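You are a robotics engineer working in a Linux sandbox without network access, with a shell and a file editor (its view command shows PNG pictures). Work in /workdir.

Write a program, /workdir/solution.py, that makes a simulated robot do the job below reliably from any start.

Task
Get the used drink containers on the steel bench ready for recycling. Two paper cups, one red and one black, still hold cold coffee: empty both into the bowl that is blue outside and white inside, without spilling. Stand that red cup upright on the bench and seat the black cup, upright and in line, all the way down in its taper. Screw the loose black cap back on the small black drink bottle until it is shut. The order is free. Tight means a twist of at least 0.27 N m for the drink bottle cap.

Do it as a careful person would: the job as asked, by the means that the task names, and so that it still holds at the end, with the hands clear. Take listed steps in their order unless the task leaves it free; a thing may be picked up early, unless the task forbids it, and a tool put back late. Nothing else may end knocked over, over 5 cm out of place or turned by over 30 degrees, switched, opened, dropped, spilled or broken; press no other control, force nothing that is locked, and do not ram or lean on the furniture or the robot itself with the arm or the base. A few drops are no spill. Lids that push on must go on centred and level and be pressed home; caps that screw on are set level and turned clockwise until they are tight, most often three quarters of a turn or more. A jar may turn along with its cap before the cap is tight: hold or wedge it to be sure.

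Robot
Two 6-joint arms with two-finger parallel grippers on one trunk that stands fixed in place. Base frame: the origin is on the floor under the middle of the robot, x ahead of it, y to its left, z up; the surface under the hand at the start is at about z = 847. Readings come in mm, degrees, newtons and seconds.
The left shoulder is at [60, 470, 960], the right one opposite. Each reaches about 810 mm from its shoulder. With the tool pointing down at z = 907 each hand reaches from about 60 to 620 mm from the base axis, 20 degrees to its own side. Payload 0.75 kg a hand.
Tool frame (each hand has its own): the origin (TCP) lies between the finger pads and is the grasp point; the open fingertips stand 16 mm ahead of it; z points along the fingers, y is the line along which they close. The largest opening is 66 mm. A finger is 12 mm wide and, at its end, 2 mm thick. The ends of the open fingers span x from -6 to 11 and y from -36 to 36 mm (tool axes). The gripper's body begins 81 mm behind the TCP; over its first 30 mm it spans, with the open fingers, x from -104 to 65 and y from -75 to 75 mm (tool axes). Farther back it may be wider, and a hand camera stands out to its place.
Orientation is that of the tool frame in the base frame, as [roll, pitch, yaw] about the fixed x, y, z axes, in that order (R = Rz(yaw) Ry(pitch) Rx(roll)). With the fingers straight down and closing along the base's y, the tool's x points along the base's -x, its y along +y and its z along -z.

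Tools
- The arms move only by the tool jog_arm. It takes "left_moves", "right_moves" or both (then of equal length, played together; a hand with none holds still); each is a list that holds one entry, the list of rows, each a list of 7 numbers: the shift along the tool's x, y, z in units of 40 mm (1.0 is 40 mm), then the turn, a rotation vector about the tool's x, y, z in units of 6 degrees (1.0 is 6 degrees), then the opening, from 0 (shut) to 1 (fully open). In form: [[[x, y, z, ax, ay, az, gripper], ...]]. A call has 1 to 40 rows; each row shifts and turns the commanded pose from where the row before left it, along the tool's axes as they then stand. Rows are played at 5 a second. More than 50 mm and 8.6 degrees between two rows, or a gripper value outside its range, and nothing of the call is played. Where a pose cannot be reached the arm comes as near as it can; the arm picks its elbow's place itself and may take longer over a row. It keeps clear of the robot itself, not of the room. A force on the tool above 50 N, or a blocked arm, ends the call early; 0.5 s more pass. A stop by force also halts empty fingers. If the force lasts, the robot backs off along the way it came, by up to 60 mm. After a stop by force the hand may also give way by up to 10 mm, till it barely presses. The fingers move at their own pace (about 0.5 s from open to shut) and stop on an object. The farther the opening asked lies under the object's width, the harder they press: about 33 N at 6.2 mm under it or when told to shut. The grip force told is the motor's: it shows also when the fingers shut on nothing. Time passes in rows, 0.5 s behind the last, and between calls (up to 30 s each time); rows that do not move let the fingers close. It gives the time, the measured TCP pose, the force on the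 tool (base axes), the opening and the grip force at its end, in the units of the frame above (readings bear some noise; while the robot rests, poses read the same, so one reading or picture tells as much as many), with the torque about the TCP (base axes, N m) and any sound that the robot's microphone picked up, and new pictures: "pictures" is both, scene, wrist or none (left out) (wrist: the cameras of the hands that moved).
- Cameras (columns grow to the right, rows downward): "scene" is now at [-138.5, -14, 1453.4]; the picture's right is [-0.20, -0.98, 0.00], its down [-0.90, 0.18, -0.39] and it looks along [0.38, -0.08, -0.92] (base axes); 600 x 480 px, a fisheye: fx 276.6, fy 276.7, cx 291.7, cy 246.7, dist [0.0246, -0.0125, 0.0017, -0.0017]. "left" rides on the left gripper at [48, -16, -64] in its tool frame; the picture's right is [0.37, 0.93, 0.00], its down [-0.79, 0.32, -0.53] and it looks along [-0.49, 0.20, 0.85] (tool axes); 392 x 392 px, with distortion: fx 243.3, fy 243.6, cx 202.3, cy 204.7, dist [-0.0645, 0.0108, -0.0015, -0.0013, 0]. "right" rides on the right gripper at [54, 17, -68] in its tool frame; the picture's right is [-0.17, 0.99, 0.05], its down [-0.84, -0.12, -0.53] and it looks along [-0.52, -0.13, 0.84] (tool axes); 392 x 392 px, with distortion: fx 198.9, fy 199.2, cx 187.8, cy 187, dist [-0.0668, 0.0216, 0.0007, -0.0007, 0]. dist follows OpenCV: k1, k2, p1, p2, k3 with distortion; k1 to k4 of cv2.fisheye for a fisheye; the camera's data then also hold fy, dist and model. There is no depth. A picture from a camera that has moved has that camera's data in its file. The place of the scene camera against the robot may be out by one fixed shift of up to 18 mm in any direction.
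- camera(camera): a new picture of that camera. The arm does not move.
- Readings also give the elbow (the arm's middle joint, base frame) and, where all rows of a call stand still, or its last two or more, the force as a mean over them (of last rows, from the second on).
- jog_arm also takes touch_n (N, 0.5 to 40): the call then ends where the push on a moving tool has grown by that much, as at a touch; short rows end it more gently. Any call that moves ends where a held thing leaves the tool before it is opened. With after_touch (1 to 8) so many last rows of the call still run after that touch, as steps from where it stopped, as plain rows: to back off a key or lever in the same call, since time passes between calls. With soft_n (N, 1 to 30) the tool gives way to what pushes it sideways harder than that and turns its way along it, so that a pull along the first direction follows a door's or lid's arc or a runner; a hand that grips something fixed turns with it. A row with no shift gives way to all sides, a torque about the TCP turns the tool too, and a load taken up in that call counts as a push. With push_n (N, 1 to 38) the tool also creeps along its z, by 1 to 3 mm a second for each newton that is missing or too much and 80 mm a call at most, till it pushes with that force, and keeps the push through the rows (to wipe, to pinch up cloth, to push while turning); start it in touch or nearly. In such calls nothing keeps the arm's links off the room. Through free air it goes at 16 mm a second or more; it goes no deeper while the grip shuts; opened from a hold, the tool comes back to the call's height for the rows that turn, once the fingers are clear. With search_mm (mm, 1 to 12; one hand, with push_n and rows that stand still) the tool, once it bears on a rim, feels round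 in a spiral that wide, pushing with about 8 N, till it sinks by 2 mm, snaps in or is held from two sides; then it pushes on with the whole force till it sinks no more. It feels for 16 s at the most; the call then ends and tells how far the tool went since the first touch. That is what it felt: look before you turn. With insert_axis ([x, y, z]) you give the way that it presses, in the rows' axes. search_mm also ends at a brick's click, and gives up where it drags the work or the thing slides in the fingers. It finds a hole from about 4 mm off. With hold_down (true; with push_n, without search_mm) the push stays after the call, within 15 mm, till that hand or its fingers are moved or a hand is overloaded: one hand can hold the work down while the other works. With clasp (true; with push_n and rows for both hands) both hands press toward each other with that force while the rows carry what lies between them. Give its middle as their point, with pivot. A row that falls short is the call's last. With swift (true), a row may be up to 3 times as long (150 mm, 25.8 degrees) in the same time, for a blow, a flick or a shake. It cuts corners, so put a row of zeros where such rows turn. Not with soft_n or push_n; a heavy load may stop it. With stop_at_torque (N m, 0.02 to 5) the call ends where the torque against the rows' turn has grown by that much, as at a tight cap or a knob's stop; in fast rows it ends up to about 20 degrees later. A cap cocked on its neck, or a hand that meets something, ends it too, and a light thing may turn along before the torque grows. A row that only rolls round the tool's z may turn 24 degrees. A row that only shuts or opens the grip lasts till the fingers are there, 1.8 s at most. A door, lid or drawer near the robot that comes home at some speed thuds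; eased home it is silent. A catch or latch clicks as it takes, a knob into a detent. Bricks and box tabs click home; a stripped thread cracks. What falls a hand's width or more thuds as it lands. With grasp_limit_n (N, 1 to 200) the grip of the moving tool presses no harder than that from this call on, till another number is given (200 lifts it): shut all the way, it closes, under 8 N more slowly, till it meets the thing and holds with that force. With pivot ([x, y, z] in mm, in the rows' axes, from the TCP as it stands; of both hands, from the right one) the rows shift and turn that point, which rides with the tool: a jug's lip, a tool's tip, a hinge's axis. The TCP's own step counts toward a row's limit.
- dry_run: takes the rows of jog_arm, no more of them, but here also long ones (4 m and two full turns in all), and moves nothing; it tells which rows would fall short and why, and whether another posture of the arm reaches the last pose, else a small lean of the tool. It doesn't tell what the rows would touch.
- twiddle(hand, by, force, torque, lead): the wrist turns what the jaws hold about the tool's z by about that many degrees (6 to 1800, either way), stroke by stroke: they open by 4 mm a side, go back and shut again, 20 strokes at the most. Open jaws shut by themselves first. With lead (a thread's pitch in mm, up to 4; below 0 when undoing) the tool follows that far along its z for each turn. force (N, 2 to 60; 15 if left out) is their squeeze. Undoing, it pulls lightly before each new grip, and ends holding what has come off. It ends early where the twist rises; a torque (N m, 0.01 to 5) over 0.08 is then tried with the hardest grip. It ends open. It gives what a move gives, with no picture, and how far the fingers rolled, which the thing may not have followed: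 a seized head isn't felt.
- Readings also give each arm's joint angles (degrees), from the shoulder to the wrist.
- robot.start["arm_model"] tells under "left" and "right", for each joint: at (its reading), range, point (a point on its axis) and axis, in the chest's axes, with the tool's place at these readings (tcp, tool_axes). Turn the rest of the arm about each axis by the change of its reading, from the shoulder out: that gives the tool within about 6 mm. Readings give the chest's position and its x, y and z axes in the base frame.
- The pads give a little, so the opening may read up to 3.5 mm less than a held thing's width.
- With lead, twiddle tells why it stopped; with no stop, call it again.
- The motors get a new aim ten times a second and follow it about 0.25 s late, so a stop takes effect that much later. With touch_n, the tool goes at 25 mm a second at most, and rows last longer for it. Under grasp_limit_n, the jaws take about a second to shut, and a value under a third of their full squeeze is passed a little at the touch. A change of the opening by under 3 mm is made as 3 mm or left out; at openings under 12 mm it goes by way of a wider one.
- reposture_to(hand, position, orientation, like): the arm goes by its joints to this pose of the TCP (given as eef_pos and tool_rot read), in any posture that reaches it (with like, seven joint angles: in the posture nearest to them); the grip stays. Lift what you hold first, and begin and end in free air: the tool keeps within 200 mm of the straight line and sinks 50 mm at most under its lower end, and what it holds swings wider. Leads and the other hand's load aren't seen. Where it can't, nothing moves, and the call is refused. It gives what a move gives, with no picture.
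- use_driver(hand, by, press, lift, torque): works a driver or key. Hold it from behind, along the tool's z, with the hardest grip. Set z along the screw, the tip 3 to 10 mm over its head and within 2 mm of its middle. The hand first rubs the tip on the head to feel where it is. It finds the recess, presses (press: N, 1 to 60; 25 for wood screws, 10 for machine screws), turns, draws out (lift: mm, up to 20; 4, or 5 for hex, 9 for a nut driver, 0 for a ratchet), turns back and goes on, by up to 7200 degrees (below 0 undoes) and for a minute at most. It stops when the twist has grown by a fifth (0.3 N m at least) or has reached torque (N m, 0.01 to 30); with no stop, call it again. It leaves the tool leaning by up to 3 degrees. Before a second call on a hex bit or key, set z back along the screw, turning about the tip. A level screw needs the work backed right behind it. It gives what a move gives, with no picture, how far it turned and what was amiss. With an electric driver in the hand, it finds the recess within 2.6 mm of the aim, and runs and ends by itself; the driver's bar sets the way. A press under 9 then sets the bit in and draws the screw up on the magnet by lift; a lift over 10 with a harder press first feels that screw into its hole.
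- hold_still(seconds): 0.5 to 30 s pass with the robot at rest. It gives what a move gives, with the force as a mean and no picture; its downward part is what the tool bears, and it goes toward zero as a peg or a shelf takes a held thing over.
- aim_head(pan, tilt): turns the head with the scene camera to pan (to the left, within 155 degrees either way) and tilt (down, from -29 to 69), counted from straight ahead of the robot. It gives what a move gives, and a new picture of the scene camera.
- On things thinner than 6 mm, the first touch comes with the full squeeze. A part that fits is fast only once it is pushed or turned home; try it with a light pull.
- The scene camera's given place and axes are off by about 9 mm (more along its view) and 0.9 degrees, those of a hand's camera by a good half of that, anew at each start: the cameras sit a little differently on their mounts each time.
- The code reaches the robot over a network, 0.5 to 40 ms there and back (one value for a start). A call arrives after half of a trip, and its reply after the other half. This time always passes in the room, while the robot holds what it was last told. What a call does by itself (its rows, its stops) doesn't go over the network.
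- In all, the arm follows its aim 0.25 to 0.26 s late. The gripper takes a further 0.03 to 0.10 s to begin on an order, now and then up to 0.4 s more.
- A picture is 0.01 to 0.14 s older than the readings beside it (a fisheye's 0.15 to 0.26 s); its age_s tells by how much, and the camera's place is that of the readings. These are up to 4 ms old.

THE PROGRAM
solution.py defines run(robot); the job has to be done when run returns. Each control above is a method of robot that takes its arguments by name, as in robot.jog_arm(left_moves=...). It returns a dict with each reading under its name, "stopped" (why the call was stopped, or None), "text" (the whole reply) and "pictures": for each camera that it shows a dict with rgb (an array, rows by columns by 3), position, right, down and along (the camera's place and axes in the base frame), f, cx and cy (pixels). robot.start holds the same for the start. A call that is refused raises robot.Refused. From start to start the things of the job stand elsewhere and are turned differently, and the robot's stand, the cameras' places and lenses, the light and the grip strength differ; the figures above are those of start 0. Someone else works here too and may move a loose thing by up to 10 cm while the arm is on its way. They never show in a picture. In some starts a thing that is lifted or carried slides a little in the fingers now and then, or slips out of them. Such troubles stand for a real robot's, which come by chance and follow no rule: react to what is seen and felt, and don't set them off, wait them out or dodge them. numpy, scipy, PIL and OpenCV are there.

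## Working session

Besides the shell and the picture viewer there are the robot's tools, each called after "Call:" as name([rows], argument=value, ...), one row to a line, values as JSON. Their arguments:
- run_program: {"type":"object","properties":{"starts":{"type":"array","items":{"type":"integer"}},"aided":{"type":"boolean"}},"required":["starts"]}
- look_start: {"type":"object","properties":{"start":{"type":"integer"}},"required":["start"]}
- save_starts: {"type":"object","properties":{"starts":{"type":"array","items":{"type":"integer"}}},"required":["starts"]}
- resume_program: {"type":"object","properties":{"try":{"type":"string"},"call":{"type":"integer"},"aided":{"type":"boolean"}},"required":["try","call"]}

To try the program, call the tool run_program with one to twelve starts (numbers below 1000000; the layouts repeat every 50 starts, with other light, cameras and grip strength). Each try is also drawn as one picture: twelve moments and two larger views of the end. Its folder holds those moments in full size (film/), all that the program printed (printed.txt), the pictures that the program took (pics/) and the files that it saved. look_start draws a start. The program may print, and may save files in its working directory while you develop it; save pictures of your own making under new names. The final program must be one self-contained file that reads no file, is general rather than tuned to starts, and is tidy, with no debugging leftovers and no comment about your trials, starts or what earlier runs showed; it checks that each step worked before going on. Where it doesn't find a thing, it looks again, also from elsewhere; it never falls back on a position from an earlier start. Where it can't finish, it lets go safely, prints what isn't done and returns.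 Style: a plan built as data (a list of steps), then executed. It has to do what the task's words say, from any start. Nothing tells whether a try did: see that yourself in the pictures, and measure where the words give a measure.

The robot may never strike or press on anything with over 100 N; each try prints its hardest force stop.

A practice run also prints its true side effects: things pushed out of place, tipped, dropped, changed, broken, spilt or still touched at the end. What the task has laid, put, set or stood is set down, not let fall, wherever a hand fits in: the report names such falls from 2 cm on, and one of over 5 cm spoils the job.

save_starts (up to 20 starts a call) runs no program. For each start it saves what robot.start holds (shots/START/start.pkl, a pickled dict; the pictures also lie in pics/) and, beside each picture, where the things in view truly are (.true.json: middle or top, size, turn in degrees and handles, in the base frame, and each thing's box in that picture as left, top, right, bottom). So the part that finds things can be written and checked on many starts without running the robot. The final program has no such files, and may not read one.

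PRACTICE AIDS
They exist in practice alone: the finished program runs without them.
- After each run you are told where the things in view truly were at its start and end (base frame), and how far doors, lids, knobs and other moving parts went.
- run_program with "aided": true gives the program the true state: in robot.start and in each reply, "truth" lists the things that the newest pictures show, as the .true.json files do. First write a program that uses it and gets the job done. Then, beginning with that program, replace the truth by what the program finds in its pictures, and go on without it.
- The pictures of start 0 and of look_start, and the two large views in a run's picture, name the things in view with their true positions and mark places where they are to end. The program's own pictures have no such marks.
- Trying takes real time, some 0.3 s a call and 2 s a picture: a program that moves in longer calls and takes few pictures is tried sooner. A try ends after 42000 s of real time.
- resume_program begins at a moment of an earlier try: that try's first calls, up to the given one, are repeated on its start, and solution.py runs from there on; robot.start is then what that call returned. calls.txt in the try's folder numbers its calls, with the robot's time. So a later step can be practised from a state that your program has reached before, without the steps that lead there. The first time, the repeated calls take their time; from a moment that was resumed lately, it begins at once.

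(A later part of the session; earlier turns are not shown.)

```bash
cd /workdir && cat src/a_geom.py src/b_vision.py
```

```text
"""Empty two paper cups into a bowl, nest them, and screw the cap back on a drink bottle.

Every thing of the job is a solid of revolution with a dark outside, so it is found by fitting its
outline to the edges in a picture. One Kalman filter turns these sightings into the places of the
things and into the errors of the arms and the scene camera. PLAN, at the end, lists the steps.
Lengths are in mm and angles in degrees, unless a name says otherwise.
"""
import contextlib
import copy
import functools
import itertools
import re
from dataclasses import dataclass, replace

import cv2
import numpy as np
from scipy.spatial.transform import Rotation

HANDS = ("left", "right")
SIDE = {"left": 1.0, "right": -1.0}
OTHER = {"left": "right", "right": "left"}
X, Y, Z = np.eye(3)


class Trouble(Exception):
    """A step did not work out."""


# ---------------------------------------------------------------- geometry

def unit(v):
    return v / (np.linalg.norm(v, axis=-1, keepdims=True) + 1e-12)


def turn(vector):
    """The rotation matrix of a rotation vector."""
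    return cv2.Rodrigues(np.radians(np.asarray(vector, float)))[0]


def turn_vector(matrix):
    return np.degrees(cv2.Rodrigues(np.ascontiguousarray(matrix))[0].ravel())


def angle_between(a, b):
    return float(np.degrees(np.arccos(np.clip(unit(a) @ unit(b), -1, 1))))


def swing(a, b):
    """The shortest rotation that takes direction a to direction b."""
    return turn(unit(np.cross(a, b)) * angle_between(a, b))


def heading_of(v):
    return float(np.degrees(np.arctan2(v[1], v[0])))


def flat(v):
    return np.asarray(v) * [1, 1, 0]


def grid(*axes):
    return np.stack(np.meshgrid(*axes, indexing="ij"), -1).reshape(-1, len(axes)).astype(float)


@dataclass
class Pose:
    p: np.ndarray
    R: np.ndarray

    def __matmul__(self, other):
        return Pose(self.p + self.R @ other.p, self.R @ other.R)

    def __call__(self, points):
        return np.asarray(points) @ self.R.T + self.p

    @property
    def axis(self):
        return self.R[:, 2]

    def inverse(self):
        return Pose(-self.p @ self.R, self.R.T)

    def shifted(self, by):
        return Pose(self.p + by, self.R)

    def turned(self, rotation, about):
        return Pose(about + rotation @ (self.p - about), rotation @ self.R)

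    def toward(self, other, part):
        return Pose(self.p + part * (other.p - self.p), self.R @ turn(part * turn_vector(self.R.T @ other.R)))

    def apart(self, other):
        """Distance and angle to another pose."""
        return np.linalg.norm(other.p - self.p), np.linalg.norm(turn_vector(self.R.T @ other.R))


def upright(p):
    return Pose(np.asarray(p, float), np.eye(3))


def tool_axes(heading, pitch, roll=0.0):
    """Fingers along the heading and pitched below the level; at roll 0 the hand's camera is underneath."""
    return turn(Z * heading) @ turn(Y * (90 + pitch)) @ turn(Z * roll)


# ---------------------------------------------------------------- the arms

UPPER_ARM, FOREARM, WRIST_TO_TCP = np.array([59.55, 0, 300]), 300.0, 199.7
FULL_GAP = 66.0
FINGERTIP = 16.0
FINGER_BALLS = 10


def shoulder(hand):
    return np.array([60, 470 * SIDE[hand], 960])


def links(hand, q):
    """Elbow, wrist and tool pose for six joint angles."""
    about = -SIDE[hand] * Z
    R = turn(about * q[0]) @ turn(Y * q[1])
    elbow = shoulder(hand) + R @ UPPER_ARM
    R = R @ turn(Y * q[2])
    wrist = elbow + FOREARM * R[:, 2]
    R = R @ turn(about * q[3]) @ turn(Y * q[4]) @ turn(about * q[5])
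    return elbow, wrist, Pose(wrist + WRIST_TO_TCP * R[:, 2], R)


def solve_joints(hand, pose):
    """Joint angles for a tool pose, with the elbow up and a positive wrist bend; None if out of reach."""
    w = pose.p - WRIST_TO_TCP * pose.axis - shoulder(hand)
    upper, span = np.linalg.norm(UPPER_ARM), np.linalg.norm(w)
    cosine = (span ** 2 - upper ** 2 - FOREARM ** 2) / (2 * upper * FOREARM)
    if abs(cosine) > 1:
        return None
    knee, crank = np.arccos(cosine), np.arctan2(UPPER_ARM[0], UPPER_ARM[2])
    lean = np.arccos(w[2] / span) - np.arctan2(FOREARM * np.sin(knee), upper + FOREARM * cosine)
    waist, lift, elbow = heading_of(w), np.degrees(lean - crank), np.degrees(knee + crank)
    M = (turn(Z * waist) @ turn(Y * (lift + elbow))).T @ pose.R
    side = -SIDE[hand]
    return np.array([side * waist, lift, elbow, side * heading_of(M[:, 2]), angle_between(M[:, 2], Z),
                     side * heading_of([-M[2, 0], M[2, 1]])])


def arm_balls(hand, elbow, wrist, tool, gap):
    """Balls (x, y, z, radius) that fill an arm; the first FINGER_BALLS of them are the fingers."""
    own = [(3, side * (gap / 2 + 2 + 0.25 * back), FINGERTIP - back, 3.5 + 0.22 * back)
           for side in (-1, 1) for back in (5, 15, 28, 45, 65)]
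    own += [(x, y, z, 22) for x, y, z in grid((-14, 14), (-55, -28, 0, 28, 55), (-101, -130))]
    own += [(50, -16 * SIDE[hand], -80, 23), (-48, 0, -108, 32), (-76, 0, -108, 32), (0, 0, -165, 40)]
    own = np.array(own)
    limbs = np.vstack([np.linspace(wrist, elbow, 8), np.linspace(elbow, shoulder(hand), 8)])
    return np.vstack([np.column_stack([tool(own[:, :3]), own[:, 3]]), np.column_stack([limbs, np.full(16, 36)])])


def finger_corners(gap, side, backs):
    """Corners of a finger's cross sections, so far behind its tip, in the tool frame."""
    return np.array([(x, side * (gap / 2 + y), FINGERTIP - b) for b in backs
                     for x in (-1.4 - 0.35 * b, 8.2 + 0.212 * b) for y in (0.095 * b, 2.7 + 0.411 * b)])


def finger_edges(gap):
    """Points and tangents along the fingers' outline as the hand's camera sees it, in the tool frame."""
    lines = (((-1.42, 0, FINGERTIP), (-0.35, 0.095, -1), np.linspace(3, 50, 16), 1),
             ((-1.42, 0, FINGERTIP), (1, 0, 0), np.linspace(2, 7.7, 6), -1),
             ((8.21, 2.68, FINGERTIP), (0.212, 0.411, -1), np.linspace(3, 26, 12), -1))
    points, tangents = [], []
    for side, (start, way, steps, sense) in itertools.product((-1, 1), lines):
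        mirror = np.array([1, side, 1])
        points.append((start + Y * gap / 2 + np.outer(steps, way)) * mirror)
        tangents.append(np.tile(unit(way * mirror) * sense * side, (len(steps), 1)))
    return np.vstack(points), np.vstack(tangents)


# ---------------------------------------------------------------- the things

@dataclass
class Shape:
    """A solid of revolution that stands on its origin. Its outside is dark in one colour channel."""
    profile: tuple
    channel: int
    light_inside: bool
    steepest_view: float
    vagueness: float = 1.0
    gives: tuple = (0.0,)

    def __post_init__(self):
        self.radii, self.heights = np.array(self.profile, float).T
        self.radius, self.height = self.radii.max(), self.heights[-1]
        self.middle = Z * self.height / 2

    def radius_at(self, height):
        return np.interp(height, self.heights, self.radii)

    def surface(self, height, radians):
        height, radians = np.broadcast_arrays(height, radians)
        r = self.radius_at(height)
        return np.stack([r * np.cos(radians), r * np.sin(radians), height], -1)

    def discs(self):
        """Slices (0, 0, height, radius) from foot to top."""
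        heights = np.linspace(0, self.height, int(self.height / 8) + 2)
        return np.column_stack([0 * heights, 0 * heights, heights, self.radius_at(heights)])

    def rings(self, around=12):
        return self.surface(*grid(self.heights, np.arange(around) * 2 * np.pi / around).T)

    def outline(self, eye, count):
        """Points and tangents round the part of the dark outside that is seen from eye."""
        slopes = np.diff(self.radii) / np.diff(self.heights)
        seen = (self.radii[:-1] + slopes * (eye[2] - self.heights[:-1])) / (np.hypot(*eye[:2]) + 1e-9)
        below, above = (0 if self.light_inside else np.pi * face for face in (eye[2] < 0, eye[2] > self.height))
        corners = np.repeat(np.r_[below, np.arccos(np.clip(seen, -1, 1)), above], 2)[1:-1]
        fine = np.linspace(0, len(corners) - 1, 8 * len(corners) - 7)
        spread, height = (np.interp(fine, np.arange(len(corners)), v) for v in (corners, np.repeat(self.heights, 2)))
        facing = np.arctan2(eye[1], eye[0])
        rays = unit(self.surface(height, facing + spread) - eye)
        run = np.r_[0, np.cumsum(np.linalg.norm(np.diff(rays, axis=0), axis=1))]

        def at(parts):
            where = np.abs(parts) * run[-1]
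            return self.surface(np.interp(where, run, height), facing + np.sign(parts) * np.interp(where, run, spread))

        parts = (np.arange(count) + 0.5) * 2 / count - 1
        return at(parts), unit(at(parts + 0.2 / count) - at(parts - 0.2 / count))


RED, GREEN, BLUE = range(3)
THIN_WALLED = (0.0, 0.04, 0.08, 0.11, 0.14)
CUP = Shape(((19.0, 0), (28.1, 56.1)), channel=GREEN, light_inside=True, steepest_view=66, gives=THIN_WALLED)
BOWL = Shape(((29, 0), (47, 16), (62, 35), (70.8, 52), (73.5, 67.6)),
             channel=RED, light_inside=True, steepest_view=54, vagueness=3.0)
BOTTLE = Shape(((20.5, 0), (23.5, 5), (23.4, 50), (21.9, 100), (22.6, 117), (18.3, 135), (11.3, 150), (10.9, 162)),
               channel=GREEN, light_inside=False, steepest_view=84, gives=THIN_WALLED)
CAP = Shape(((14.8, 0), (15.0, 11.5)), channel=GREEN, light_inside=False, steepest_view=90)
MOUTH = replace(CAP, profile=((11.25, 0), (11.25, 0.5)))
SEATED_CAP, NESTED_CUP, HIDDEN_PART = 155.0, 27.0, 31.0
CAPPED_BOTTLE = replace(BOTTLE, profile=BOTTLE.profile[:-1] + ((14.8, 153.5), (15.0, 165)))
CUP_STACK = replace(CUP, profile=CUP.profile + ((24.3, 58.5), (CUP.radius, CUP.height + NESTED_CUP)), vagueness=3.0)
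UPPER_CUP = replace(CUP, profile=((CUP.radius_at(HIDDEN_PART), 0), (CUP.radius, CUP.height - HIDDEN_PART)))
SHAPES = {"bowl": BOWL, "bottle": BOTTLE, "red cup": CUP, "black cup": CUP, "cap": CAP}


# ---------------------------------------------------------------- pictures

class View:
    """One picture with its lens and the arms' readings. Points are given in the camera's frame."""

    def __init__(self, camera, data, readings):
        self.camera, self.data, self.readings = camera, data, readings
        self.planes = [np.ascontiguousarray(data["rgb"][:, :, c], np.float32) for c in range(3)]
        self.size = np.array(self.planes[0].shape[::-1])
        u, _, vt = np.linalg.svd(np.column_stack([data["right"], data["down"], data["along"]]))
        self.told = Pose(np.array(data["position"], float), u @ vt)

    def pixels(self, points):
        d = self.data
        k = d["dist"]
        off_axis = np.hypot(points[..., 0], points[..., 1]) + 1e-9
        way = points[..., :2] / off_axis[..., None]
        angle = np.arctan2(off_axis, points[..., 2])
        if d["model"] == "fisheye":
            xy = way * (angle * np.polyval([k[3], k[2], k[1], k[0], 1], np.minimum(angle, 1.5) ** 2))[..., None]
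        else:
            xy = way * np.tan(np.minimum(angle, 1.35))[..., None]
            x, y = xy[..., 0], xy[..., 1]
            rr = np.minimum(x * x + y * y, 3.0)
            xy = xy * np.polyval([k[4], k[1], k[0], 1], rr)[..., None] + np.stack(
                [2 * k[2] * x * y + k[3] * (rr + 2 * x * x), k[2] * (rr + 2 * y * y) + 2 * k[3] * x * y], -1)
        return xy * [d["f"], d["fy"]] + [d["cx"], d["cy"]]

    def normals(self, points, tangents):
        along = unit(self.pixels(points + 0.1 * tangents) - self.pixels(points))
        return np.stack([-along[:, 1], along[:, 0]], -1)

    def scale(self, point):
        """Pixels to the mm at a point."""
        return self.data["f"] / np.linalg.norm(point)

    def plain(self):
        """1 where the picture has no edges."""
        shade = np.log(cv2.GaussianBlur(sum(self.planes) / 3, (0, 0), 1.0) + 10)
        return (cv2.morphologyEx(shade, cv2.MORPH_GRADIENT, np.ones((3, 3))) < 0.085).astype(np.float32)

    def open_mask(self, solids=(), balls=()):
        """1 where the picture isn't covered by one of these convex solids and balls."""
        mask = np.zeros(self.size[::-1], np.uint8)
        mask[3:-3, 3:-3] = 1
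        for centre, radius in balls:
            if angle_between(centre, Z) < 70:
                cv2.circle(mask, self.pixels(centre).astype(int).tolist(), int(radius * self.scale(centre)), 0, -1)
        for corners in solids:
            ahead = corners[corners[:, 2] > 3]
            if len(ahead) > 2:
                hull = cv2.convexHull(np.round(self.pixels(ahead)).astype(np.int32))
                cv2.fillConvexPoly(mask, hull, 0)
                cv2.polylines(mask, [hull], True, 0, 1 if self.camera == "scene" else 6)
        return mask.astype(np.float32)


def sample(plane, pixels):
    where = pixels.reshape(-1, pixels.shape[-2], 2).astype(np.float32)
    return cv2.remap(plane, where, None, cv2.INTER_LINEAR, borderMode=cv2.BORDER_REPLICATE).reshape(pixels.shape[:-1])


def contrast(plane, pixels, normals, apart):
    """From -1 to 1: how much lighter it is outside an outline than inside."""
    outside, inside = (sample(plane, pixels + s * apart * normals) + 10 for s in (1, -1))
    return np.clip(np.log(outside / inside) / 0.45, -1, 1)


def find_edges(plane, pixels, normals, reach):
    """The dark-to-light edge within reach along each normal, and whether there is one."""
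    steps = np.arange(-reach - 1, reach + 1.01, 0.5)
    lines = pixels[:, None] + steps[None, :, None] * normals[:, None]
    beside = (normals[:, ::-1] * [1, -1])[:, None]
    shade = sum(sample(plane, lines + k * beside) for k in (-1, 0, 1)) / 3
    rise = shade[:, 2:] - shade[:, :-2]
    strength = (2 * rise / (shade[:, 2:] + shade[:, :-2] + 30))[:, 1:-1]
    peak = (rise[:, 1:-1] >= rise[:, 2:]) & (rise[:, 1:-1] > rise[:, :-2]) & (strength > 0.09)
    merit = peak * np.minimum(strength, 0.3) * np.exp(-0.5 * (steps[2:-2] / reach) ** 2)
    best, rows = merit.argmax(1), np.arange(len(pixels))
    a, b, c = (rise[rows, best + k] for k in range(3))
    offset = steps[best + 2] + np.clip(0.25 * (a - c) / np.minimum(a - 2 * b + c, -1e-6), -0.5, 0.5)
    return pixels + offset[:, None] * normals, peak.any(1)


def best_shift(view, plane, mask, points, tangents, shifts, apart):
    """Among shifts of an outline, the one that the picture bears out best, and its score."""
    pixels = view.pixels(points + shifts[:, None])
    seen = sample(mask, pixels) > 0.5
    total = (contrast(plane, pixels, view.normals(points, tangents), apart) * seen).sum(1)
    scores = total / np.maximum(seen.sum(1), 0.6 * len(points))
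    return shifts[scores.argmax()], scores.max()


@dataclass
class Fit:
    """A pose in the camera's frame, the covariance of its pivot and turn, and how well the edges agree."""
    pose: Pose
    covariance: np.ndarray
    agreement: float
    seen: float


def fit_outline(view, plane, mask, outline, pose, pivot, prior, reaches):
    """Draw an outline onto the edges. prior is the covariance of the pivot's shift and of the turn about it."""
    stiffness = np.zeros((7, 7))
    stiffness[:6, :6], stiffness[6, 6] = np.linalg.inv(prior), 0.25 ** -2
    start, state = pose, np.zeros(7)
    for reach in reaches:
        own, tangents = outline(pose.inverse().p)
        pixels, normals = view.pixels(pose(own)), view.normals(pose(own), tangents @ pose.R.T)
        edges, found = find_edges(plane, pixels, normals, reach)
        seen = sample(mask, pixels) > 0.5
        usable = found & seen & (sample(mask, edges) > 0.5)
        noise = np.hypot(0.6, 0.5 * view.scale(pose(pivot)))
        for _ in range(3):
            points = pose(own)
            pixels = view.pixels(points)
            miss = ((pixels - edges) * normals).sum(1) + state[6]
            slope = np.column_stack([((view.pixels(points + 0.05 * e) - pixels) * normals).sum(1) / 0.05
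                                     for e in np.eye(3)])
            J = np.column_stack([slope, np.radians(np.cross(points - pose(pivot), slope)), np.ones(len(own))])
            weight = usable / (1 + (3 * miss / reach) ** 2) / noise ** 2
            H = J.T @ (J * weight[:, None]) + stiffness
            state -= np.linalg.solve(H, J.T @ (weight * miss) + stiffness @ state)
            pose = start.turned(turn(state[3:6]), start(pivot)).shifted(state[:3])
    agreeing = usable & (np.abs(miss) < 1.6 * noise)
    return Fit(pose, np.linalg.inv(H)[:6, :6], agreeing.sum() / max(seen.sum(), 1), seen.mean())


def fit_mount(view, plane, told_mount, gap):
    """Where the tool lies in its camera's frame, from the fingers' outline."""
    points, tangents = finger_edges(gap)
    tool, mask = told_mount.inverse(), view.open_mask()
    steps = np.arange(-15, 15.1, 1.25)
    shift, _ = best_shift(view, plane, mask, tool(points), tangents @ tool.R.T, grid(steps, steps, steps), 2.5)
    return fit_outline(view, plane, mask, lambda eye: (points, tangents), tool.shifted(shift), Z * FINGERTIP,
                       np.diag([4.0] * 3 + [0.3] * 3) ** 2, (6, 4, 3, 2))


def fit_thing(view, mask, shape, pose, spread, pinch=np.eye(3), play=1.0):
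    """Look for a thing near a pose in the camera's frame.

    spread is the covariance of its place, pinch deforms it, and play scales how freely the fit may shift and lean.
    """
    def outline(eye, count=80):
        return [v @ pinch for v in shape.outline(np.linalg.solve(pinch, eye), count)]

    middle = pose(shape.middle)
    scale, plane = view.scale(middle), view.planes[shape.channel]
    across = np.linalg.svd(middle[None])[2][1:]
    extent = np.minimum(3 * np.sqrt(np.diag(across @ spread @ across.T)) + 2, 70)
    step = max(1.5 / scale, extent.max() / 16)
    points, tangents = outline(pose.inverse().p, 48)
    shifts = grid(*(np.arange(-(e // step), e // step + 1) * step for e in extent)) @ across
    shift, _ = best_shift(view, plane, mask, pose(points), tangents @ pose.R.T, shifts, max(1.5, step * scale))
    prior = np.diag([3.0 * play] * 3 + [5.0 * play] * 3) ** 2
    prior[:3, :3] += 4 * spread
    widest = max(2.5, 3 * scale)
    return fit_outline(view, plane, mask, outline, pose.shifted(shift), shape.middle, prior,
                       np.geomspace(widest, max(2.0, scale), 4))


def colours(view, mask, points):
    pixels = view.pixels(points)
    return np.column_stack([sample(plane, pixels) for plane in view.planes])[sample(mask, pixels) > 0.5] + 5


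def colours_within(view, mask, border):
    area = cv2.fillPoly(np.zeros(mask.shape, np.uint8), [np.round(view.pixels(border)).astype(np.int32)], 1)
    return view.data["rgb"][cv2.erode(area, None) * mask > 0] + 5.0


def looks(view, mask, shape, pose):
    """Whether the colours suit a thing of this shape, and how red its outside is."""
    eye = pose.inverse().p
    border, _ = shape.outline(eye, 40)
    far = shape.surface(shape.height - 4, np.arctan2(-eye[1], -eye[0]) + np.linspace(-0.7, 0.7, 9)) * [0.93, 0.93, 1]
    far, halo = (colours(view, mask, pose(p)) for p in (far, border + unit(border - shape.middle) * 12))
    outside = colours_within(view, mask, pose(border))
    if min(len(outside), len(halo)) < 5:
        return False, 0.0
    ground = np.percentile(halo, 70, axis=0)
    outside, far = outside / ground, far / ground
    dark = np.median(outside[:, shape.channel]) < 0.62
    from_above = shape.light_inside and len(far) and eye[2] - shape.height > 0.3 * np.linalg.norm(eye)
    lined = not from_above or np.median(far) > 0.6
    blue = np.median(np.log(outside[:, BLUE] / outside[:, RED]))
    red = np.median(np.log(outside[:, RED] / outside[:, GREEN]))
    trace("looks", np.median(outside[:, shape.channel]), np.median(far) if from_above else 9, blue, red)  # DEV
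    return dark and lined and (blue > 0.28) == (shape.channel == RED), float(red)


def search_bench(view, mask, shape, camera, centre, reach):
    """Places round a centre where the picture shows such an outline, the likeliest first."""
    to_camera, hits = camera.inverse(), []
    for tile in centre + grid(*(np.arange(-r, r + 1, 48) for r in reach), [0]):
        pose = to_camera @ upright(tile)
        eye = pose.inverse().p
        if angle_between(pose(shape.middle), Z) > 65 or 90 - angle_between(eye, Z) > shape.steepest_view:
            continue
        step = 3 if shape.radius < 20 else 4
        offsets = np.arange(-24, 24, step)
        points, tangents = shape.outline(eye, 36)
        shift, score = best_shift(view, view.planes[shape.channel], mask, pose(points), tangents @ pose.R.T,
                                  grid(offsets, offsets, [0]) @ pose.R.T, max(1.5, 0.9 * step * view.scale(pose.p)))
        if score > 0.4:
            hits.append((score, camera(pose.p + shift)))
    return [place for _, place in sorted(hits, key=lambda hit: -hit[0])]
```

```bash
cd /workdir && cat src/c_world.py
```

```text
# ---------------------------------------------------------------- what is known

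@dataclass
class Reading:
    pose: Pose
    joints: np.ndarray
    gap: float
    squeeze: float = 0.0
    twist: float = 0.0


def read_arms(reply):
    def read(hand):
        roll, pitch, yaw = reply[f"{hand}_tool_rot"]
        pose = Pose(np.array(reply[f"{hand}_eef_pos"]), turn(Z * yaw) @ turn(Y * pitch) @ turn(X * roll))
        return Reading(pose, np.delete(reply[f"{hand}_joint angles"], 2), reply[f"{hand}_finger_gap"],
                       reply[f"{hand}_finger_force"], -pose.axis @ reply[f"{hand}_moment"])

    return {hand: read(hand) for hand in HANDS}


SLACK = np.array([0.18, 0.2, 0.2, 0.3, 0.3, 0.3])
DOUBTS = {"scene": [10] * 3 + [0.8] * 3, "bench": [8], **{name: [0, 0] for name in SHAPES},
          **{(hand, "joints"): [0.45] * 3 + [2.6] * 3 for hand in HANDS},
          **{(hand, "shift"): [9, 7, 5] for hand in HANDS},
          **{(hand, "slack"): SLACK for hand in HANDS}}
NOMINAL_BENCH = 850.0
FAIR_AGREEMENT = 0.55
CLOSE_UP = 115.0


class World:
    """A Kalman filter over the errors of the scene camera and the arms, the bench's height and the things' places.

    An arm is off by a fixed angle in each joint, a fixed shift, and some slack that changes as it moves.
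    """

    def __init__(self, readings):
        ends = np.cumsum([len(doubt) for doubt in DOUBTS.values()])
        self.part = {key: slice(end - len(doubt), end) for (key, doubt), end in zip(DOUBTS.items(), ends)}
        self.P = np.diag(np.concatenate(list(DOUBTS.values())) ** 2.0)
        self.x = np.zeros(len(self.P))
        self.x[self.part["bench"]] = NOMINAL_BENCH
        self.readings, self.mounts, self.held = readings, {}, {}
        self.shapes, self.standing, self.redness = dict(SHAPES), [], {name: [] for name in SHAPES}

    @property
    def bench(self):
        return self.x[self.part["bench"]][0]

    def place(self, name, x=None):
        x = self.x if x is None else x
        return np.r_[x[self.part[name]], x[self.part["bench"]]]

    def errors(self, hand, x=None):
        """By how much an arm's joints and its place are truly off their readings."""
        x = self.x if x is None else x
        return x[self.part[hand, "joints"]] + x[self.part[hand, "slack"]], x[self.part[hand, "shift"]]

    def tool(self, hand, readings=None, x=None):
        reading = (readings or self.readings)[hand]
        offsets, shift = self.errors(hand, x)
        told, true = links(hand, reading.joints)[2], links(hand, reading.joints + offsets)[2]
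        return (true @ told.inverse() @ reading.pose).shifted(shift)

    def joints_for(self, hand, pose):
        """The joint readings at which the tool truly has this pose, or None."""
        offsets, shift = self.errors(hand)
        q = solve_joints(hand, pose.shifted(-shift))
        return None if q is None else q - offsets

    def tool_at(self, hand, q):
        offsets, shift = self.errors(hand)
        return links(hand, q + offsets)[2].shifted(shift)

    def balls(self, hand, q, gap):
        offsets, shift = self.errors(hand)
        return arm_balls(hand, *links(hand, q + offsets), gap) + np.r_[shift, 0]

    def camera(self, view, x=None):
        if view.camera in HANDS:
            return self.tool(view.camera, view.readings, x) @ self.mounts[view.camera]
        error = (self.x if x is None else x)[self.part["scene"]]
        return view.told @ Pose(error[:3], turn(error[3:]))

    def fade(self, key, kept, doubt):
        """Keep only a share of what is known about a part of the state."""
        part = self.part[key]
        self.x[part] *= kept
        self.P[part] *= kept
        self.P[:, part] *= kept
        self.P[part, part] += (1 - kept ** 2) * np.diag(np.square(doubt))

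    def follow(self, readings):
        for hand in HANDS:
            moved = np.abs(readings[hand].joints - self.readings[hand].joints).max()
            self.fade((hand, "slack"), np.exp(-np.sqrt(moved / 40)), SLACK)
        self.readings = readings

    def put(self, name, place, doubt):
        self.fade(name, 0, [doubt] * 2)
        self.x[self.part[name]] = place[:2]
        self.standing = [other for other in SHAPES if other == name or other in self.standing]

    def loosen(self, name, doubt):
        """Allow for a thing having been nudged."""
        self.P[self.part[name], self.part[name]] += np.eye(2) * doubt ** 2

    def forget(self, name):
        self.standing = [other for other in self.standing if other != name]

    def has_room(self, name, spot):
        return all(np.linalg.norm(flat(spot - self.place(other))) > self.shapes[name].radius + self.shapes[other].radius + 20
                   for other in self.standing if other != name)

    def carrier(self, name):
        return next((hand for hand, load in self.held.items() if load[0] == name), None)

    def imagined(self, places):
        """This world with empty hands and some things elsewhere, or gone if their place is None."""
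        other = copy.copy(self)
        other.x, other.P, other.held = self.x.copy(), self.P.copy(), {}
        for name, place in places.items():
            other.forget(name)
            if place is not None:
                other.put(name, place, 1.0)
        return other

    def mask(self, view, name=None, point=None):
        """The part of a picture in which nothing else hides what lies as far off as that point."""
        to_camera = self.camera(view).inverse()
        depth = np.inf if point is None else np.linalg.norm(to_camera(point))
        things = [(other, upright(self.place(other))) for other in self.standing]
        things += [(other, self.tool(hand, view.readings) @ grip) for hand, (other, grip) in self.held.items()]
        solids = [to_camera(pose(self.shapes[other].rings())) for other, pose in things
                  if other != name and np.linalg.norm(to_camera(pose(self.shapes[other].middle))) < depth]
        balls = []
        for hand, reading in view.readings.items():
            tool = to_camera @ self.tool(hand, view.readings)
            solids += [tool(finger_corners(reading.gap, side, (0, 30, 50, 60, 70))) for side in (-1, 1)]
            if hand != view.camera:
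                body = self.balls(hand, reading.joints, reading.gap)[FINGER_BALLS:]
                balls += [(c, r) for c, r in zip(to_camera(body[:, :3]), body[:, 3])
                          if depth > CLOSE_UP or np.linalg.norm(c) < depth]
        return view.open_mask(solids, balls)

    def sight(self, view, name):
        """Learn from a standing thing in a picture. Gives over 0 if it is seen, under 0 if missed, 0 if hidden."""
        shape = self.shapes[name]

        def expected(x):
            return self.camera(view, x).inverse() @ upright(self.place(name, x))

        def offset(other):
            return np.r_[other(shape.middle) - pose(shape.middle), np.degrees(np.cross(pose.axis, other.axis))]

        pose = expected(self.x)
        eye, middle = pose.inverse().p, pose(shape.middle)
        if angle_between(middle, Z) > 60 or 90 - angle_between(eye, Z) > shape.steepest_view:
            return 0.0
        mask = self.mask(view, name, self.place(name) + shape.middle)
        if sample(mask, view.pixels(pose(shape.outline(eye, 40)[0]))).mean() < 0.45:
            return 0.0
        J = np.column_stack([offset(expected(self.x + 0.01 * e)) / 0.01 for e in np.eye(len(self.x))])
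        spread = J @ self.P @ J.T
        fit = fit_thing(view, mask, shape, pose, spread[:3, :3])
        suits, red = looks(view, mask, shape, fit.pose)
        noise = fit.covariance + np.diag([0.5 ** 2 + (0.002 * np.linalg.norm(middle)) ** 2] * 3 + [1.5 ** 2] * 3)
        noise[:3, :3] += 0.02 ** 2 * np.outer(middle, middle)
        weight, miss = np.linalg.inv(spread + shape.vagueness * noise), offset(fit.pose)
        trace("sight", view, name, shape, fit, pose, mask, suits, red, miss, miss @ weight @ miss)  # DEV
        if not suits or fit.agreement < FAIR_AGREEMENT or fit.seen < 0.35 or miss @ weight @ miss > 25:
            return -0.2
        gain = self.P @ J.T @ weight
        self.x, self.P = self.x + gain @ miss, self.P - gain @ J @ self.P
        self.P = (self.P + self.P.T) / 2
        self.redness[name].append(red)
        return (fit.agreement - FAIR_AGREEMENT + 0.05) * fit.seen

    def sight_in_hand(self, view, name, grip):
        """How a thing sits in the fingers, from their camera's picture; None if it isn't seen there."""
        shape, mount = self.shapes[name], self.mounts[view.camera]
        mask = self.mask(view, name, (self.tool(view.camera) @ grip)(shape.middle))
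        best = FAIR_AGREEMENT, None
        for doubt, play, leans, favour in ((0.4, 0.3, [0], 0.15), (2.5, 1.0, [0], 0.0), (5.0, 1.0, [-24, -12, 12, 24], -0.1)):
            for lean, give in itertools.product(leans, shape.gives):
                pose, pinch = mount.inverse() @ grip.turned(turn(Y * lean), Z), np.eye(3) - give * np.outer(grip.R[1], grip.R[1])
                fit = fit_thing(view, mask, shape, pose, np.eye(3) * doubt ** 2, pinch, play)
                if fit.seen > 0.2 and fit.agreement > max(FAIR_AGREEMENT, best[0] - favour):
                    best = fit.agreement + favour, mount @ fit.pose
                    chosen = fit, doubt  # DEV
            if best[0] > 0.88:
                break
        trace("sight", view, name, shape, chosen[0], mount.inverse() @ grip, mask, True, 0, np.r_[best[1](shape.middle) - grip(shape.middle), turn_vector(swing(grip.axis, best[1].axis))], -chosen[1]) if best[1] else trace("UNSEEN in hand", name)  # DEV
        return best[1]

    def sight_mouth(self, view, near):
        """The place of the bottle whose open mouth a hand's camera sees from above; None if it doesn't."""
        camera, expected = self.camera(view), near + Z * BOTTLE.height
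        fit = fit_thing(view, self.mask(view, "bottle", expected), MOUTH, camera.inverse() @ upright(expected), np.eye(3) * 9)
        miss = camera(fit.pose.p) - expected
        trace("sight", view, "mouth", MOUTH, fit, camera.inverse() @ upright(expected), None, True, 0, miss, 0)  # DEV
        return near + flat(miss) if fit.agreement > 0.7 and fit.seen > 0.4 and abs(miss[2]) < 12 else None

    def sight_upper_cup(self, view):
        """The pose of the upper cup of the stack against the foot of the lower one; None if it isn't seen."""
        foot = self.camera(view).inverse() @ upright(self.place("red cup"))
        mask = self.mask(view, "red cup", self.place("red cup") + CUP_STACK.middle)
        fit = fit_thing(view, mask, UPPER_CUP, foot @ upright(Z * (NESTED_CUP + HIDDEN_PART)), np.eye(3) * 9)
        trace("sight", view, "upper", UPPER_CUP, fit, foot @ upright(Z * (NESTED_CUP + HIDDEN_PART)), None, True, 0, 0, 0)  # DEV
        return foot.inverse() @ fit.pose @ upright(-Z * HIDDEN_PART) if fit.agreement > FAIR_AGREEMENT else None

    def study(self, view):
        """Learn from a picture, follow up things that have moved, and give the names of those that it shows."""
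        scores = {name: self.sight(view, name) for name in self.standing}
        for name in [name for name in scores if scores[name] < 0]:
            place = self.place(name)
            if self.find(name, [view], place):
                scores[name] = 1
            elif self.bareness(view, self.mask(view, name), place, np.array([0.8, 1]) * self.shapes[name].radii[0]) > 0.9:
                self.forget(name)
        return [name for name in scores if scores[name] > 0]

    def bareness(self, view, mask, place, radii):
        """The share of these circles round a place that a picture shows as plain bench, of all that it shows."""
        radius, radians = grid(radii, np.arange(0, 2 * np.pi, 0.15)).T
        points = place + np.column_stack([radius * np.cos(radians), radius * np.sin(radians), 0 * radius])
        pixels = view.pixels(self.camera(view).inverse()(points))
        seen = sample(mask, pixels)
        return (sample(view.plain, pixels) * seen).sum() / max(seen.sum(), 0.3 * len(seen))

    def candidates(self, name, view, near):
        """Places where a picture shows the thing's outline, with plain bench round it and no other thing."""
        shape, mask, camera = self.shapes[name], self.mask(view, name), self.camera(view)
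        region = (np.array([520, 0, self.bench]), (312, 480)) if near is None else (near, (96, 96))
        for place in search_bench(view, mask, shape, camera, *region):
            room = min((np.linalg.norm(place - self.place(other)) - self.shapes[other].radii[0] - shape.radii[0]
                        for other in self.standing if other != name), default=0)
            beside = mask * view.open_mask([camera.inverse()(place + shape.rings())])
            if 0 <= room < 400 and self.bareness(view, beside, place, shape.radius + np.array([8, 16, 24])) > 0.5:
                yield place

    def find(self, name, views, near=None):
        """Search the pictures for a thing, and put it where they bear it out best."""
        best, tried = (0.12, None), []
        for view in views:
            for place in itertools.islice(self.candidates(name, view, near), 6):
                if any(np.linalg.norm(place - p) < 20 for p in tried):
                    continue
                tried.append(place)
                trial = copy.deepcopy(self)
                trial.put(name, place, 15.0)
                merit = sum(trial.sight(v, name) for v in sorted(views, key=lambda v: v is not view))
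                trace("candidate", name, trial.place(name), merit)  # DEV
                if merit > best[0]:
                    best = merit, trial
        if best[1]:
            vars(self).update(vars(best[1]))
        return best[1] is not None

    def sort_cups(self):
        """Give the redder cup the name of the red one."""
        if np.mean(self.redness["red cup"]) < np.mean(self.redness["black cup"]):
            for table in (self.part, self.redness):
                table["red cup"], table["black cup"] = table["black cup"], table["red cup"]

    def learn_mount(self, hand, views):
        """Find where a hand's camera sits, from pictures of the open fingers before changing grounds."""
        view = views[-1]
        told = view.readings[hand].pose.inverse() @ view.told
        fit = fit_mount(view, np.mean([v.planes[1] for v in views], axis=0), told, view.readings[hand].gap)
        trace("mount", hand, fit.agreement, fit.pose.inverse().p - told.p)  # DEV
        self.mounts[hand] = fit.pose.inverse() if fit.agreement > FAIR_AGREEMENT else told
```

```bash
cd /workdir && cat src/d_motion.py src/e_rig.py
```

```text
# ---------------------------------------------------------------- planning ways

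LOWEST = np.array([-100, -85, 32, -165, 17, -168])
HIGHEST = np.array([130, 62, 160, 165, 120, 168])
EASE = np.array([10, 10, 15, 12, 9, 10])


def first(option):
    return option[0]


def cheapest(options):
    """The option with the least cost, which comes first in each."""
    return min(options, key=first)


def cheapest_refined(options, refine):
    """The cheapest refine(option), tried in the order of the rough costs for as long as these leave hope."""
    best = np.inf, None
    for option in sorted(options, key=first):
        if option[0] >= best[0] - 0.1:
            break
        best = cheapest([best, refine(*option)])
    return best


class Planner:
    """Judges poses and ways of one arm and its load among the bench, the things and the other arm."""

    def __init__(self, world, hand, ignore=(), load=None):
        self.world, self.hand = world, hand
        self.discs = np.vstack([[0, 0, 0, 0]] + [world.shapes[name].discs() + np.r_[world.place(name), 0]
                                                 for name in world.standing if name not in ignore])
        other = world.readings[OTHER[hand]]
        self.other = world.balls(OTHER[hand], other.joints, other.gap)
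        self.gap, self.load, self.up = FULL_GAP, np.zeros((0, 3)), None
        load = load or world.held.get(hand)
        if load:
            shape, grip = world.shapes[load[0]], load[1]
            self.gap, self.load, self.up = 2 * shape.radius, grip(shape.rings()), grip.axis

    def clearance(self, q):
        """The room that is left at these joint angles; the body of the arm needs more than fingers and load."""
        balls = self.world.balls(self.hand, q, self.gap)
        balls[FINGER_BALLS:, 3] += 6
        over_bench = (balls[FINGER_BALLS:, 2] - balls[FINGER_BALLS:, 3]).min() - self.world.bench
        balls = np.vstack([balls, np.column_stack([self.world.tool_at(self.hand, q)(self.load), 0 * self.load[:, 0]])])
        away = balls[:, None, :3] - self.discs[:, :3]
        beside = np.maximum(np.hypot(away[..., 0], away[..., 1]) - self.discs[:, 3], 0)
        to_things = np.hypot(beside, away[..., 2]).min(1)
        to_arm = (np.linalg.norm(balls[:, None, :3] - self.other[:, :3], axis=2) - self.other[:, 3]).min(1)
        return min(over_bench, (np.minimum(to_things, to_arm) - balls[:, 3]).min())

    def joints(self, poses, lowest=LOWEST, highest=HIGHEST):
        """Joint angles for each pose, or None if one of them isn't comfortably in reach."""
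        path = []
        for pose in poses:
            q = self.world.joints_for(self.hand, pose)
            if q is None or (q < lowest).any() or (q > highest).any():
                return None
            path.append(q)

    def cost(self, *poses):
        """Small for poses with room to spare, also in the joints; infinite if one can't be taken."""
        path = self.joints(poses)
        room = -1 if path is None else min(map(self.clearance, path))
        if room < 0:
            return np.inf
        return np.exp(-np.minimum(path - LOWEST, HIGHEST - path) / EASE).max(0).sum() + 2 * np.exp(-room / 9)

    def straight(self, a, b):
        distance, angle = a.apart(b)
        return [a.toward(b, part) for part in np.linspace(0, 1, int(max(distance / 15, angle / 4)) + 2)]

    def sweep(self, a, b):
        """Poses along the way of the joints, kept at an even height and with the load upright."""
        ends = [self.world.joints_for(self.hand, pose) for pose in (a, b)]
        if ends[0] is None or ends[1] is None:
            return [a, b]
        poses = []
        for part in np.linspace(0, 1, int(np.abs(ends[1] - ends[0]).max() / 3) + 2):
            pose = self.world.tool_at(self.hand, ends[0] + part * (ends[1] - ends[0]))
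            pose = pose.shifted(Z * (a.toward(b, part).p - pose.p))
            poses.append(pose if self.up is None else pose.turned(swing(pose.R @ self.up, Z), pose.p))
        return poses

    def raised(self, pose, height):
        """A pose lifted to a height, and drawn in toward the shoulder if the arm is too short for that."""
        rise = max(height - pose.p[2], 0)
        pose = pose.shifted(Z * rise)
        return pose if self.joints([pose]) is not None else pose.shifted(unit(flat(shoulder(self.hand) - pose.p)) * rise / 2)

    def crossings(self, a, b):
        """Ways between two poses: straight, as the joints swing, and bowed to either side."""
        line, aside = self.straight(a, b), unit(np.cross(Z, b.p - a.p))
        bulges = np.sin(np.linspace(0, np.pi, len(line)))
        return [line, self.sweep(a, b)] + [[pose.shifted(aside * width * bulge) for pose, bulge in zip(line, bulges)]
                                           for width in (-90, 90) if a.apart(b)[0] > 120]

    def route(self, start, goal):
        """Joint angles along a free way that rises no higher than needed, or None."""
        now = self.world.joints_for(self.hand, start)
        if now is None:
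            return None
        needed, limits = min(4.0, self.clearance(now) - 2), (np.minimum(LOWEST, now) - 3, np.maximum(HIGHEST, now) + 3)
        low, high = sorted((start.p[2], goal.p[2]))
        best = np.inf, None
        for rise in sorted((0, 30, 60, 100, 140, 190, 240, high - low)):
            if best[0] < rise / 150:
                break
            a, b = self.raised(start, low + rise), self.raised(goal, low + rise)
            for detour, across in enumerate(self.crossings(a, b)):
                path = self.joints((self.straight(start, a) + across + self.straight(b, goal))[3:], *limits)
                if path is not None and np.abs(np.diff(path, axis=0)).max() < 25:
                    room = np.array([self.clearance(q) for q in path])
                    if room.min() >= min(needed, room[-1]):
                        best = cheapest([best, (np.exp(-room / 10).sum() + rise / 150 + detour / 20, path)])
        return best[1]


# ---------------------------------------------------------------- moving

BRISK, GENTLE, CREEP = 26.0, 13.0, 5.0
FINE = np.array([0.1, 0.1, 0.12, 0.35, 0.25, 0.5])


def friction_lead(hand, q, sense):
    """How far the command must run ahead of joints that move in these senses."""
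    wrist_reach = np.linalg.norm(flat(links(hand, q)[1] - shoulder(hand)))
    return np.where(sense > 0, [0.1, -0.15, -0.05, 0.15, 0.05, 0.15], [-0.1, -wrist_reach / 205, -0.75, -0.15, -0.25, -0.15])


def rows_between(a, b, opening):
    distance, angle = a.apart(b)
    count = int(max(distance / 48, angle / 8.3)) + 1
    poses = [a.toward(b, part) for part in np.linspace(0, 1, count + 1)]
    steps = [before.inverse() @ after for before, after in zip(poses, poses[1:])]
    return [np.r_[step.p / 40, turn_vector(step.R) / 6, opening].tolist() for step in steps]


class Arm:
    """Moves one arm so that its tool truly gets to the poses that are asked."""

    def __init__(self, rig, hand):
        self.rig, self.world, self.hand = rig, rig.world, hand
        self.command, self.opening = self.reading.pose, 1.0
        self.sense, self.trim = np.ones(6), np.zeros(6)
        self.engaged = None

    @property
    def reading(self):
        return self.world.readings[self.hand]

    @property
    def pose(self):
        return self.world.tool(self.hand)

    @property
    def wound(self):
        """How far the last joint is turned, clockwise as seen along the fingers."""
        return -SIDE[self.hand] * self.reading.joints[5]

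    def reset_command(self):
        """Make the commanded pose a known one again. The arm must be in free air."""
        pose, like = self.reading.pose, solve_joints(self.hand, self.reading.pose)
        with contextlib.suppress(self.rig.robot.Refused):
            self.rig.call("reposture_to", hand=self.hand, position=pose.p.tolist(), like=np.insert(like, 2, 0).tolist(),
                          orientation=Rotation.from_matrix(pose.R).as_euler("xyz", degrees=True).tolist())
            self.command, self.trim = pose, np.zeros(6)

    def play(self, rows, **options):
        """Play rows; gives the reply if they were cut short."""
        for begin in range(0, len(rows), 40):
            reply = self.rig.call("jog_arm", **{f"{self.hand}_moves": [rows[begin:begin + 40]]}, **options)
            cut_short = reply["stopped"] or "out of reach" in reply["text"]
            if cut_short:
                self.command = self.reading.pose
            self.rig.check_loads()
            if cut_short:
                return reply
        return None

    def aim(self, path, **options):
        """Go through joint angles, a row for each."""
        rows, last = [], self.reading.joints
        for q in path:
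            self.sense = np.where(np.abs(q - last) > 0.06, np.sign(q - last), self.sense)
            command = links(self.hand, q + self.trim + friction_lead(self.hand, q, self.sense))[2]
            rows += rows_between(self.command, command, self.opening)
            self.command, last = command, q
        return self.play(rows, **options)

    def drive(self, path, pace, **options):
        """Follow joint angles at about this many mm a row, easing in and out."""
        path = np.vstack([self.reading.joints, path])
        poses = [links(self.hand, q)[2] for q in path]
        steps = [max(*np.multiply(a.apart(b), (1, 4)), 2 * np.abs(turned).max(), 1e-6)
                 for a, b, turned in zip(poses, poses[1:], np.diff(path, axis=0))]
        run = np.r_[0, np.cumsum(steps)]
        speeds = np.convolve(np.ones(int(run[-1] / pace) + 1), np.ones(3 if run[-1] > 2 * pace else 1))
        stops = run[-1] * np.cumsum(speeds) / speeds.sum()
        return self.aim(np.column_stack([np.interp(stops, run, q) for q in path.T]), **options)

    def slide(self, *goals, pace=CREEP, **options):
        """Go straight from pose to pose."""
        planner = Planner(self.world, self.hand)
        poses = [pose for a, b in zip((self.pose,) + goals, goals) for pose in planner.straight(a, b)[1:]]
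        path = [self.world.joints_for(self.hand, pose) for pose in poses]
        if any(q is None for q in path):
            raise Trouble(f"the {self.hand} arm can't reach far enough")
        return self.drive(path, pace, **options)

    def travel(self, goal, ignore=()):
        """Go to a pose round whatever is in the way."""
        for pace in (GENTLE if self.hand in self.world.held else BRISK, GENTLE, CREEP):
            path = Planner(self.world, self.hand, ignore).route(self.pose, goal)
            if path is None:
                raise Trouble(f"there is no free way for the {self.hand} arm")
            self.trim *= 0.5
            if not self.drive(path, pace):
                return
        raise Trouble(f"the {self.hand} arm is held up")

    def move_to(self, goal, within=1.3):
        """Go straight to a pose near by, and work off what friction leaves of the move."""
        self.slide(goal)
        for _ in range(8):
            distance, angle = self.pose.apart(goal)
            q = self.world.joints_for(self.hand, goal)
            trace("settle", self.hand, self.pose.p - goal.p, angle, self.trim)  # DEV
            if q is None or max(distance, angle) < within:
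                break
            miss = q - self.reading.joints
            miss *= np.abs(miss) > FINE
            self.trim += np.clip(0.7 * miss * (np.sign(miss) == self.sense) + 0.4 * miss * (np.sign(miss) != self.sense), -0.6, 0.6)
            self.trim = np.clip(self.trim, -1.5, 1.5)
            self.aim([self.reading.joints + miss])

    def set_gap(self, gap, **options):
        self.opening = float(np.clip(gap / FULL_GAP, 0, 1))
        self.play([[0.0] * 6 + [self.opening]] * 2, **options)

    def roll(self, angle, about, sink=0.0, step=8.0, **options):
        """Turn about a line along the tool's z, and follow that line by sink."""
        count = int(np.ceil(abs(angle) / step))
        rest = upright([0, 0, 0])
        row = rest.turned(turn(Z * angle / count), about).shifted(Z * sink / count)
        for _ in range(count):
            self.command = self.command @ row
        return self.play(rows_between(rest, row, self.opening) * count, **options)


# ---------------------------------------------------------------- looking round

def about_shoulder(hand, inward, reach, height, pitch, splay=0.0):
    """A tool pose, with the arm swung so far toward the middle and the fingers so much less."""
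    heading = -SIDE[hand] * inward
    return Pose(flat(shoulder(hand)) + turn(Z * heading) @ X * reach + Z * height,
                tool_axes(heading + SIDE[hand] * splay, pitch))


PARKED = (0, 240, 1157, 90)
LOOKOUTS = ((50, 340, 1130, 88), (66, 390, 1090, 68, 30), (35, 430, 1110, 80, -30))


class Rig:
    """The robot, with what is known of its world."""

    def __init__(self, robot):
        self.robot, self.world = robot, World(read_arms(robot.start))
        self.arms = {hand: Arm(self, hand) for hand in HANDS}
        self.homes, self.bare_spots = {}, []

    def call(self, control, **arguments):
        reply = getattr(self.robot, control)(**arguments)
        self.world.follow(read_arms(reply))
        trace("call", control, arguments, reply)  # DEV
        return reply

    def check_loads(self):
        """Notice a thing that has left the fingers."""
        for hand, (name, _) in self.world.held.items():
            reading = self.arms[hand].reading
            if reading.gap < 1.1 * self.world.shapes[name].radius or reading.squeeze < 0.7:
                self.lose_load(hand)

    def lose_load(self, hand):
        name, grip = self.world.held.pop(hand)
        self.world.put(name, (self.arms[hand].pose @ grip).p, 15.0)
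        raise Trouble(f"the {name} slipped out of the {hand} hand")

    def picture(self, camera):
        return View(camera, self.robot.camera(camera=camera)["pictures"][camera], self.world.readings)

    def look(self, camera):
        """Take a picture and learn from it; gives the standing things that it shows."""
        return self.world.study(self.picture(camera))

    def park(self, hand):
        arm, parked = self.arms[hand], about_shoulder(hand, *PARKED)
        if arm.pose.apart(parked)[0] > 50:
            arm.travel(parked)
            arm.reset_command()

    def at_rest(self, places):
        """The world as it would be with both arms parked and some things elsewhere."""
        world = self.world.imagined(places)
        poses = {hand: about_shoulder(hand, *PARKED) for hand in HANDS}
        world.readings = {hand: Reading(pose, solve_joints(hand, pose), FULL_GAP) for hand, pose in poses.items()}
        return world

    def pictures_from_lookouts(self, hand):
        views = []
        for lookout in LOOKOUTS:
            with contextlib.suppress(Trouble):
                self.arms[hand].travel(about_shoulder(hand, *lookout))
            views.append(self.picture(hand))
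        self.park(hand)
        return views

    def locate(self, *names):
        """Bring the places of these things up to date; look for lost ones from all sides."""
        world, overview = self.world, self.picture("scene")
        world.study(overview)
        for name in names:
            if name in world.standing or world.find(name, [overview], world.place(name)):
                continue
            views = [view for hand in HANDS if hand not in world.held
                     for view in self.pictures_from_lookouts(hand)] + [self.picture("scene")]
            if not world.find(name, views):
                raise Trouble(f"the {name} is nowhere to be seen")
        self.note_bare_spots(overview)

    def note_bare_spots(self, overview):
        """List the places, among those where the things were found, at which the bench is plain."""
        area = cv2.convexHull(np.array([home[:2] for home in self.homes.values()], np.float32))
        mask = cv2.erode(self.world.mask(overview), np.ones((7, 7)))
        self.bare_spots = []
        for spot in grid(np.arange(250, 700, 25), np.arange(-350, 351, 25), [self.world.bench]):
            outside = -cv2.pointPolygonTest(area, spot[:2].tolist(), True)
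            radii = np.arange(3, np.clip(38 + outside, 32, 55), 4)
            if outside < 75 and self.world.bareness(overview, mask, spot, radii) > 0.97:
                self.bare_spots.append(spot)

    def free_spots(self, name, world):
        """The places at which a thing has room to stand."""
        return [spot for spot in [world.place(name)] + self.bare_spots if world.has_room(name, spot)]

    def survey(self):
        """Find all things, and learn from them how the arms and cameras truly stand."""
        world = self.world
        for hand in HANDS:
            self.park(hand)
        overview = View("scene", self.call("aim_head", pan=0, tilt=42)["pictures"]["scene"], world.readings)
        for name in SHAPES:
            if name != "cap" and name not in world.standing:
                world.find(name, [overview])
        views = []
        for hand in HANDS:
            at_start = View(hand, self.robot.start["pictures"][hand], read_arms(self.robot.start))
            own = self.pictures_from_lookouts(hand) + [at_start]
            world.learn_mount(hand, own)
            views += own
        now = world.readings
        for view in views:
            world.follow(view.readings)
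            for name in world.standing:
                world.sight(view, name)
        world.follow(now)
        for name in SHAPES:
            if name not in world.standing and not world.find(name, [overview] + views):
                raise Trouble(f"the {name} is nowhere to be seen")
        world.sort_cups()
        self.homes = {name: world.place(name) for name in SHAPES}
```

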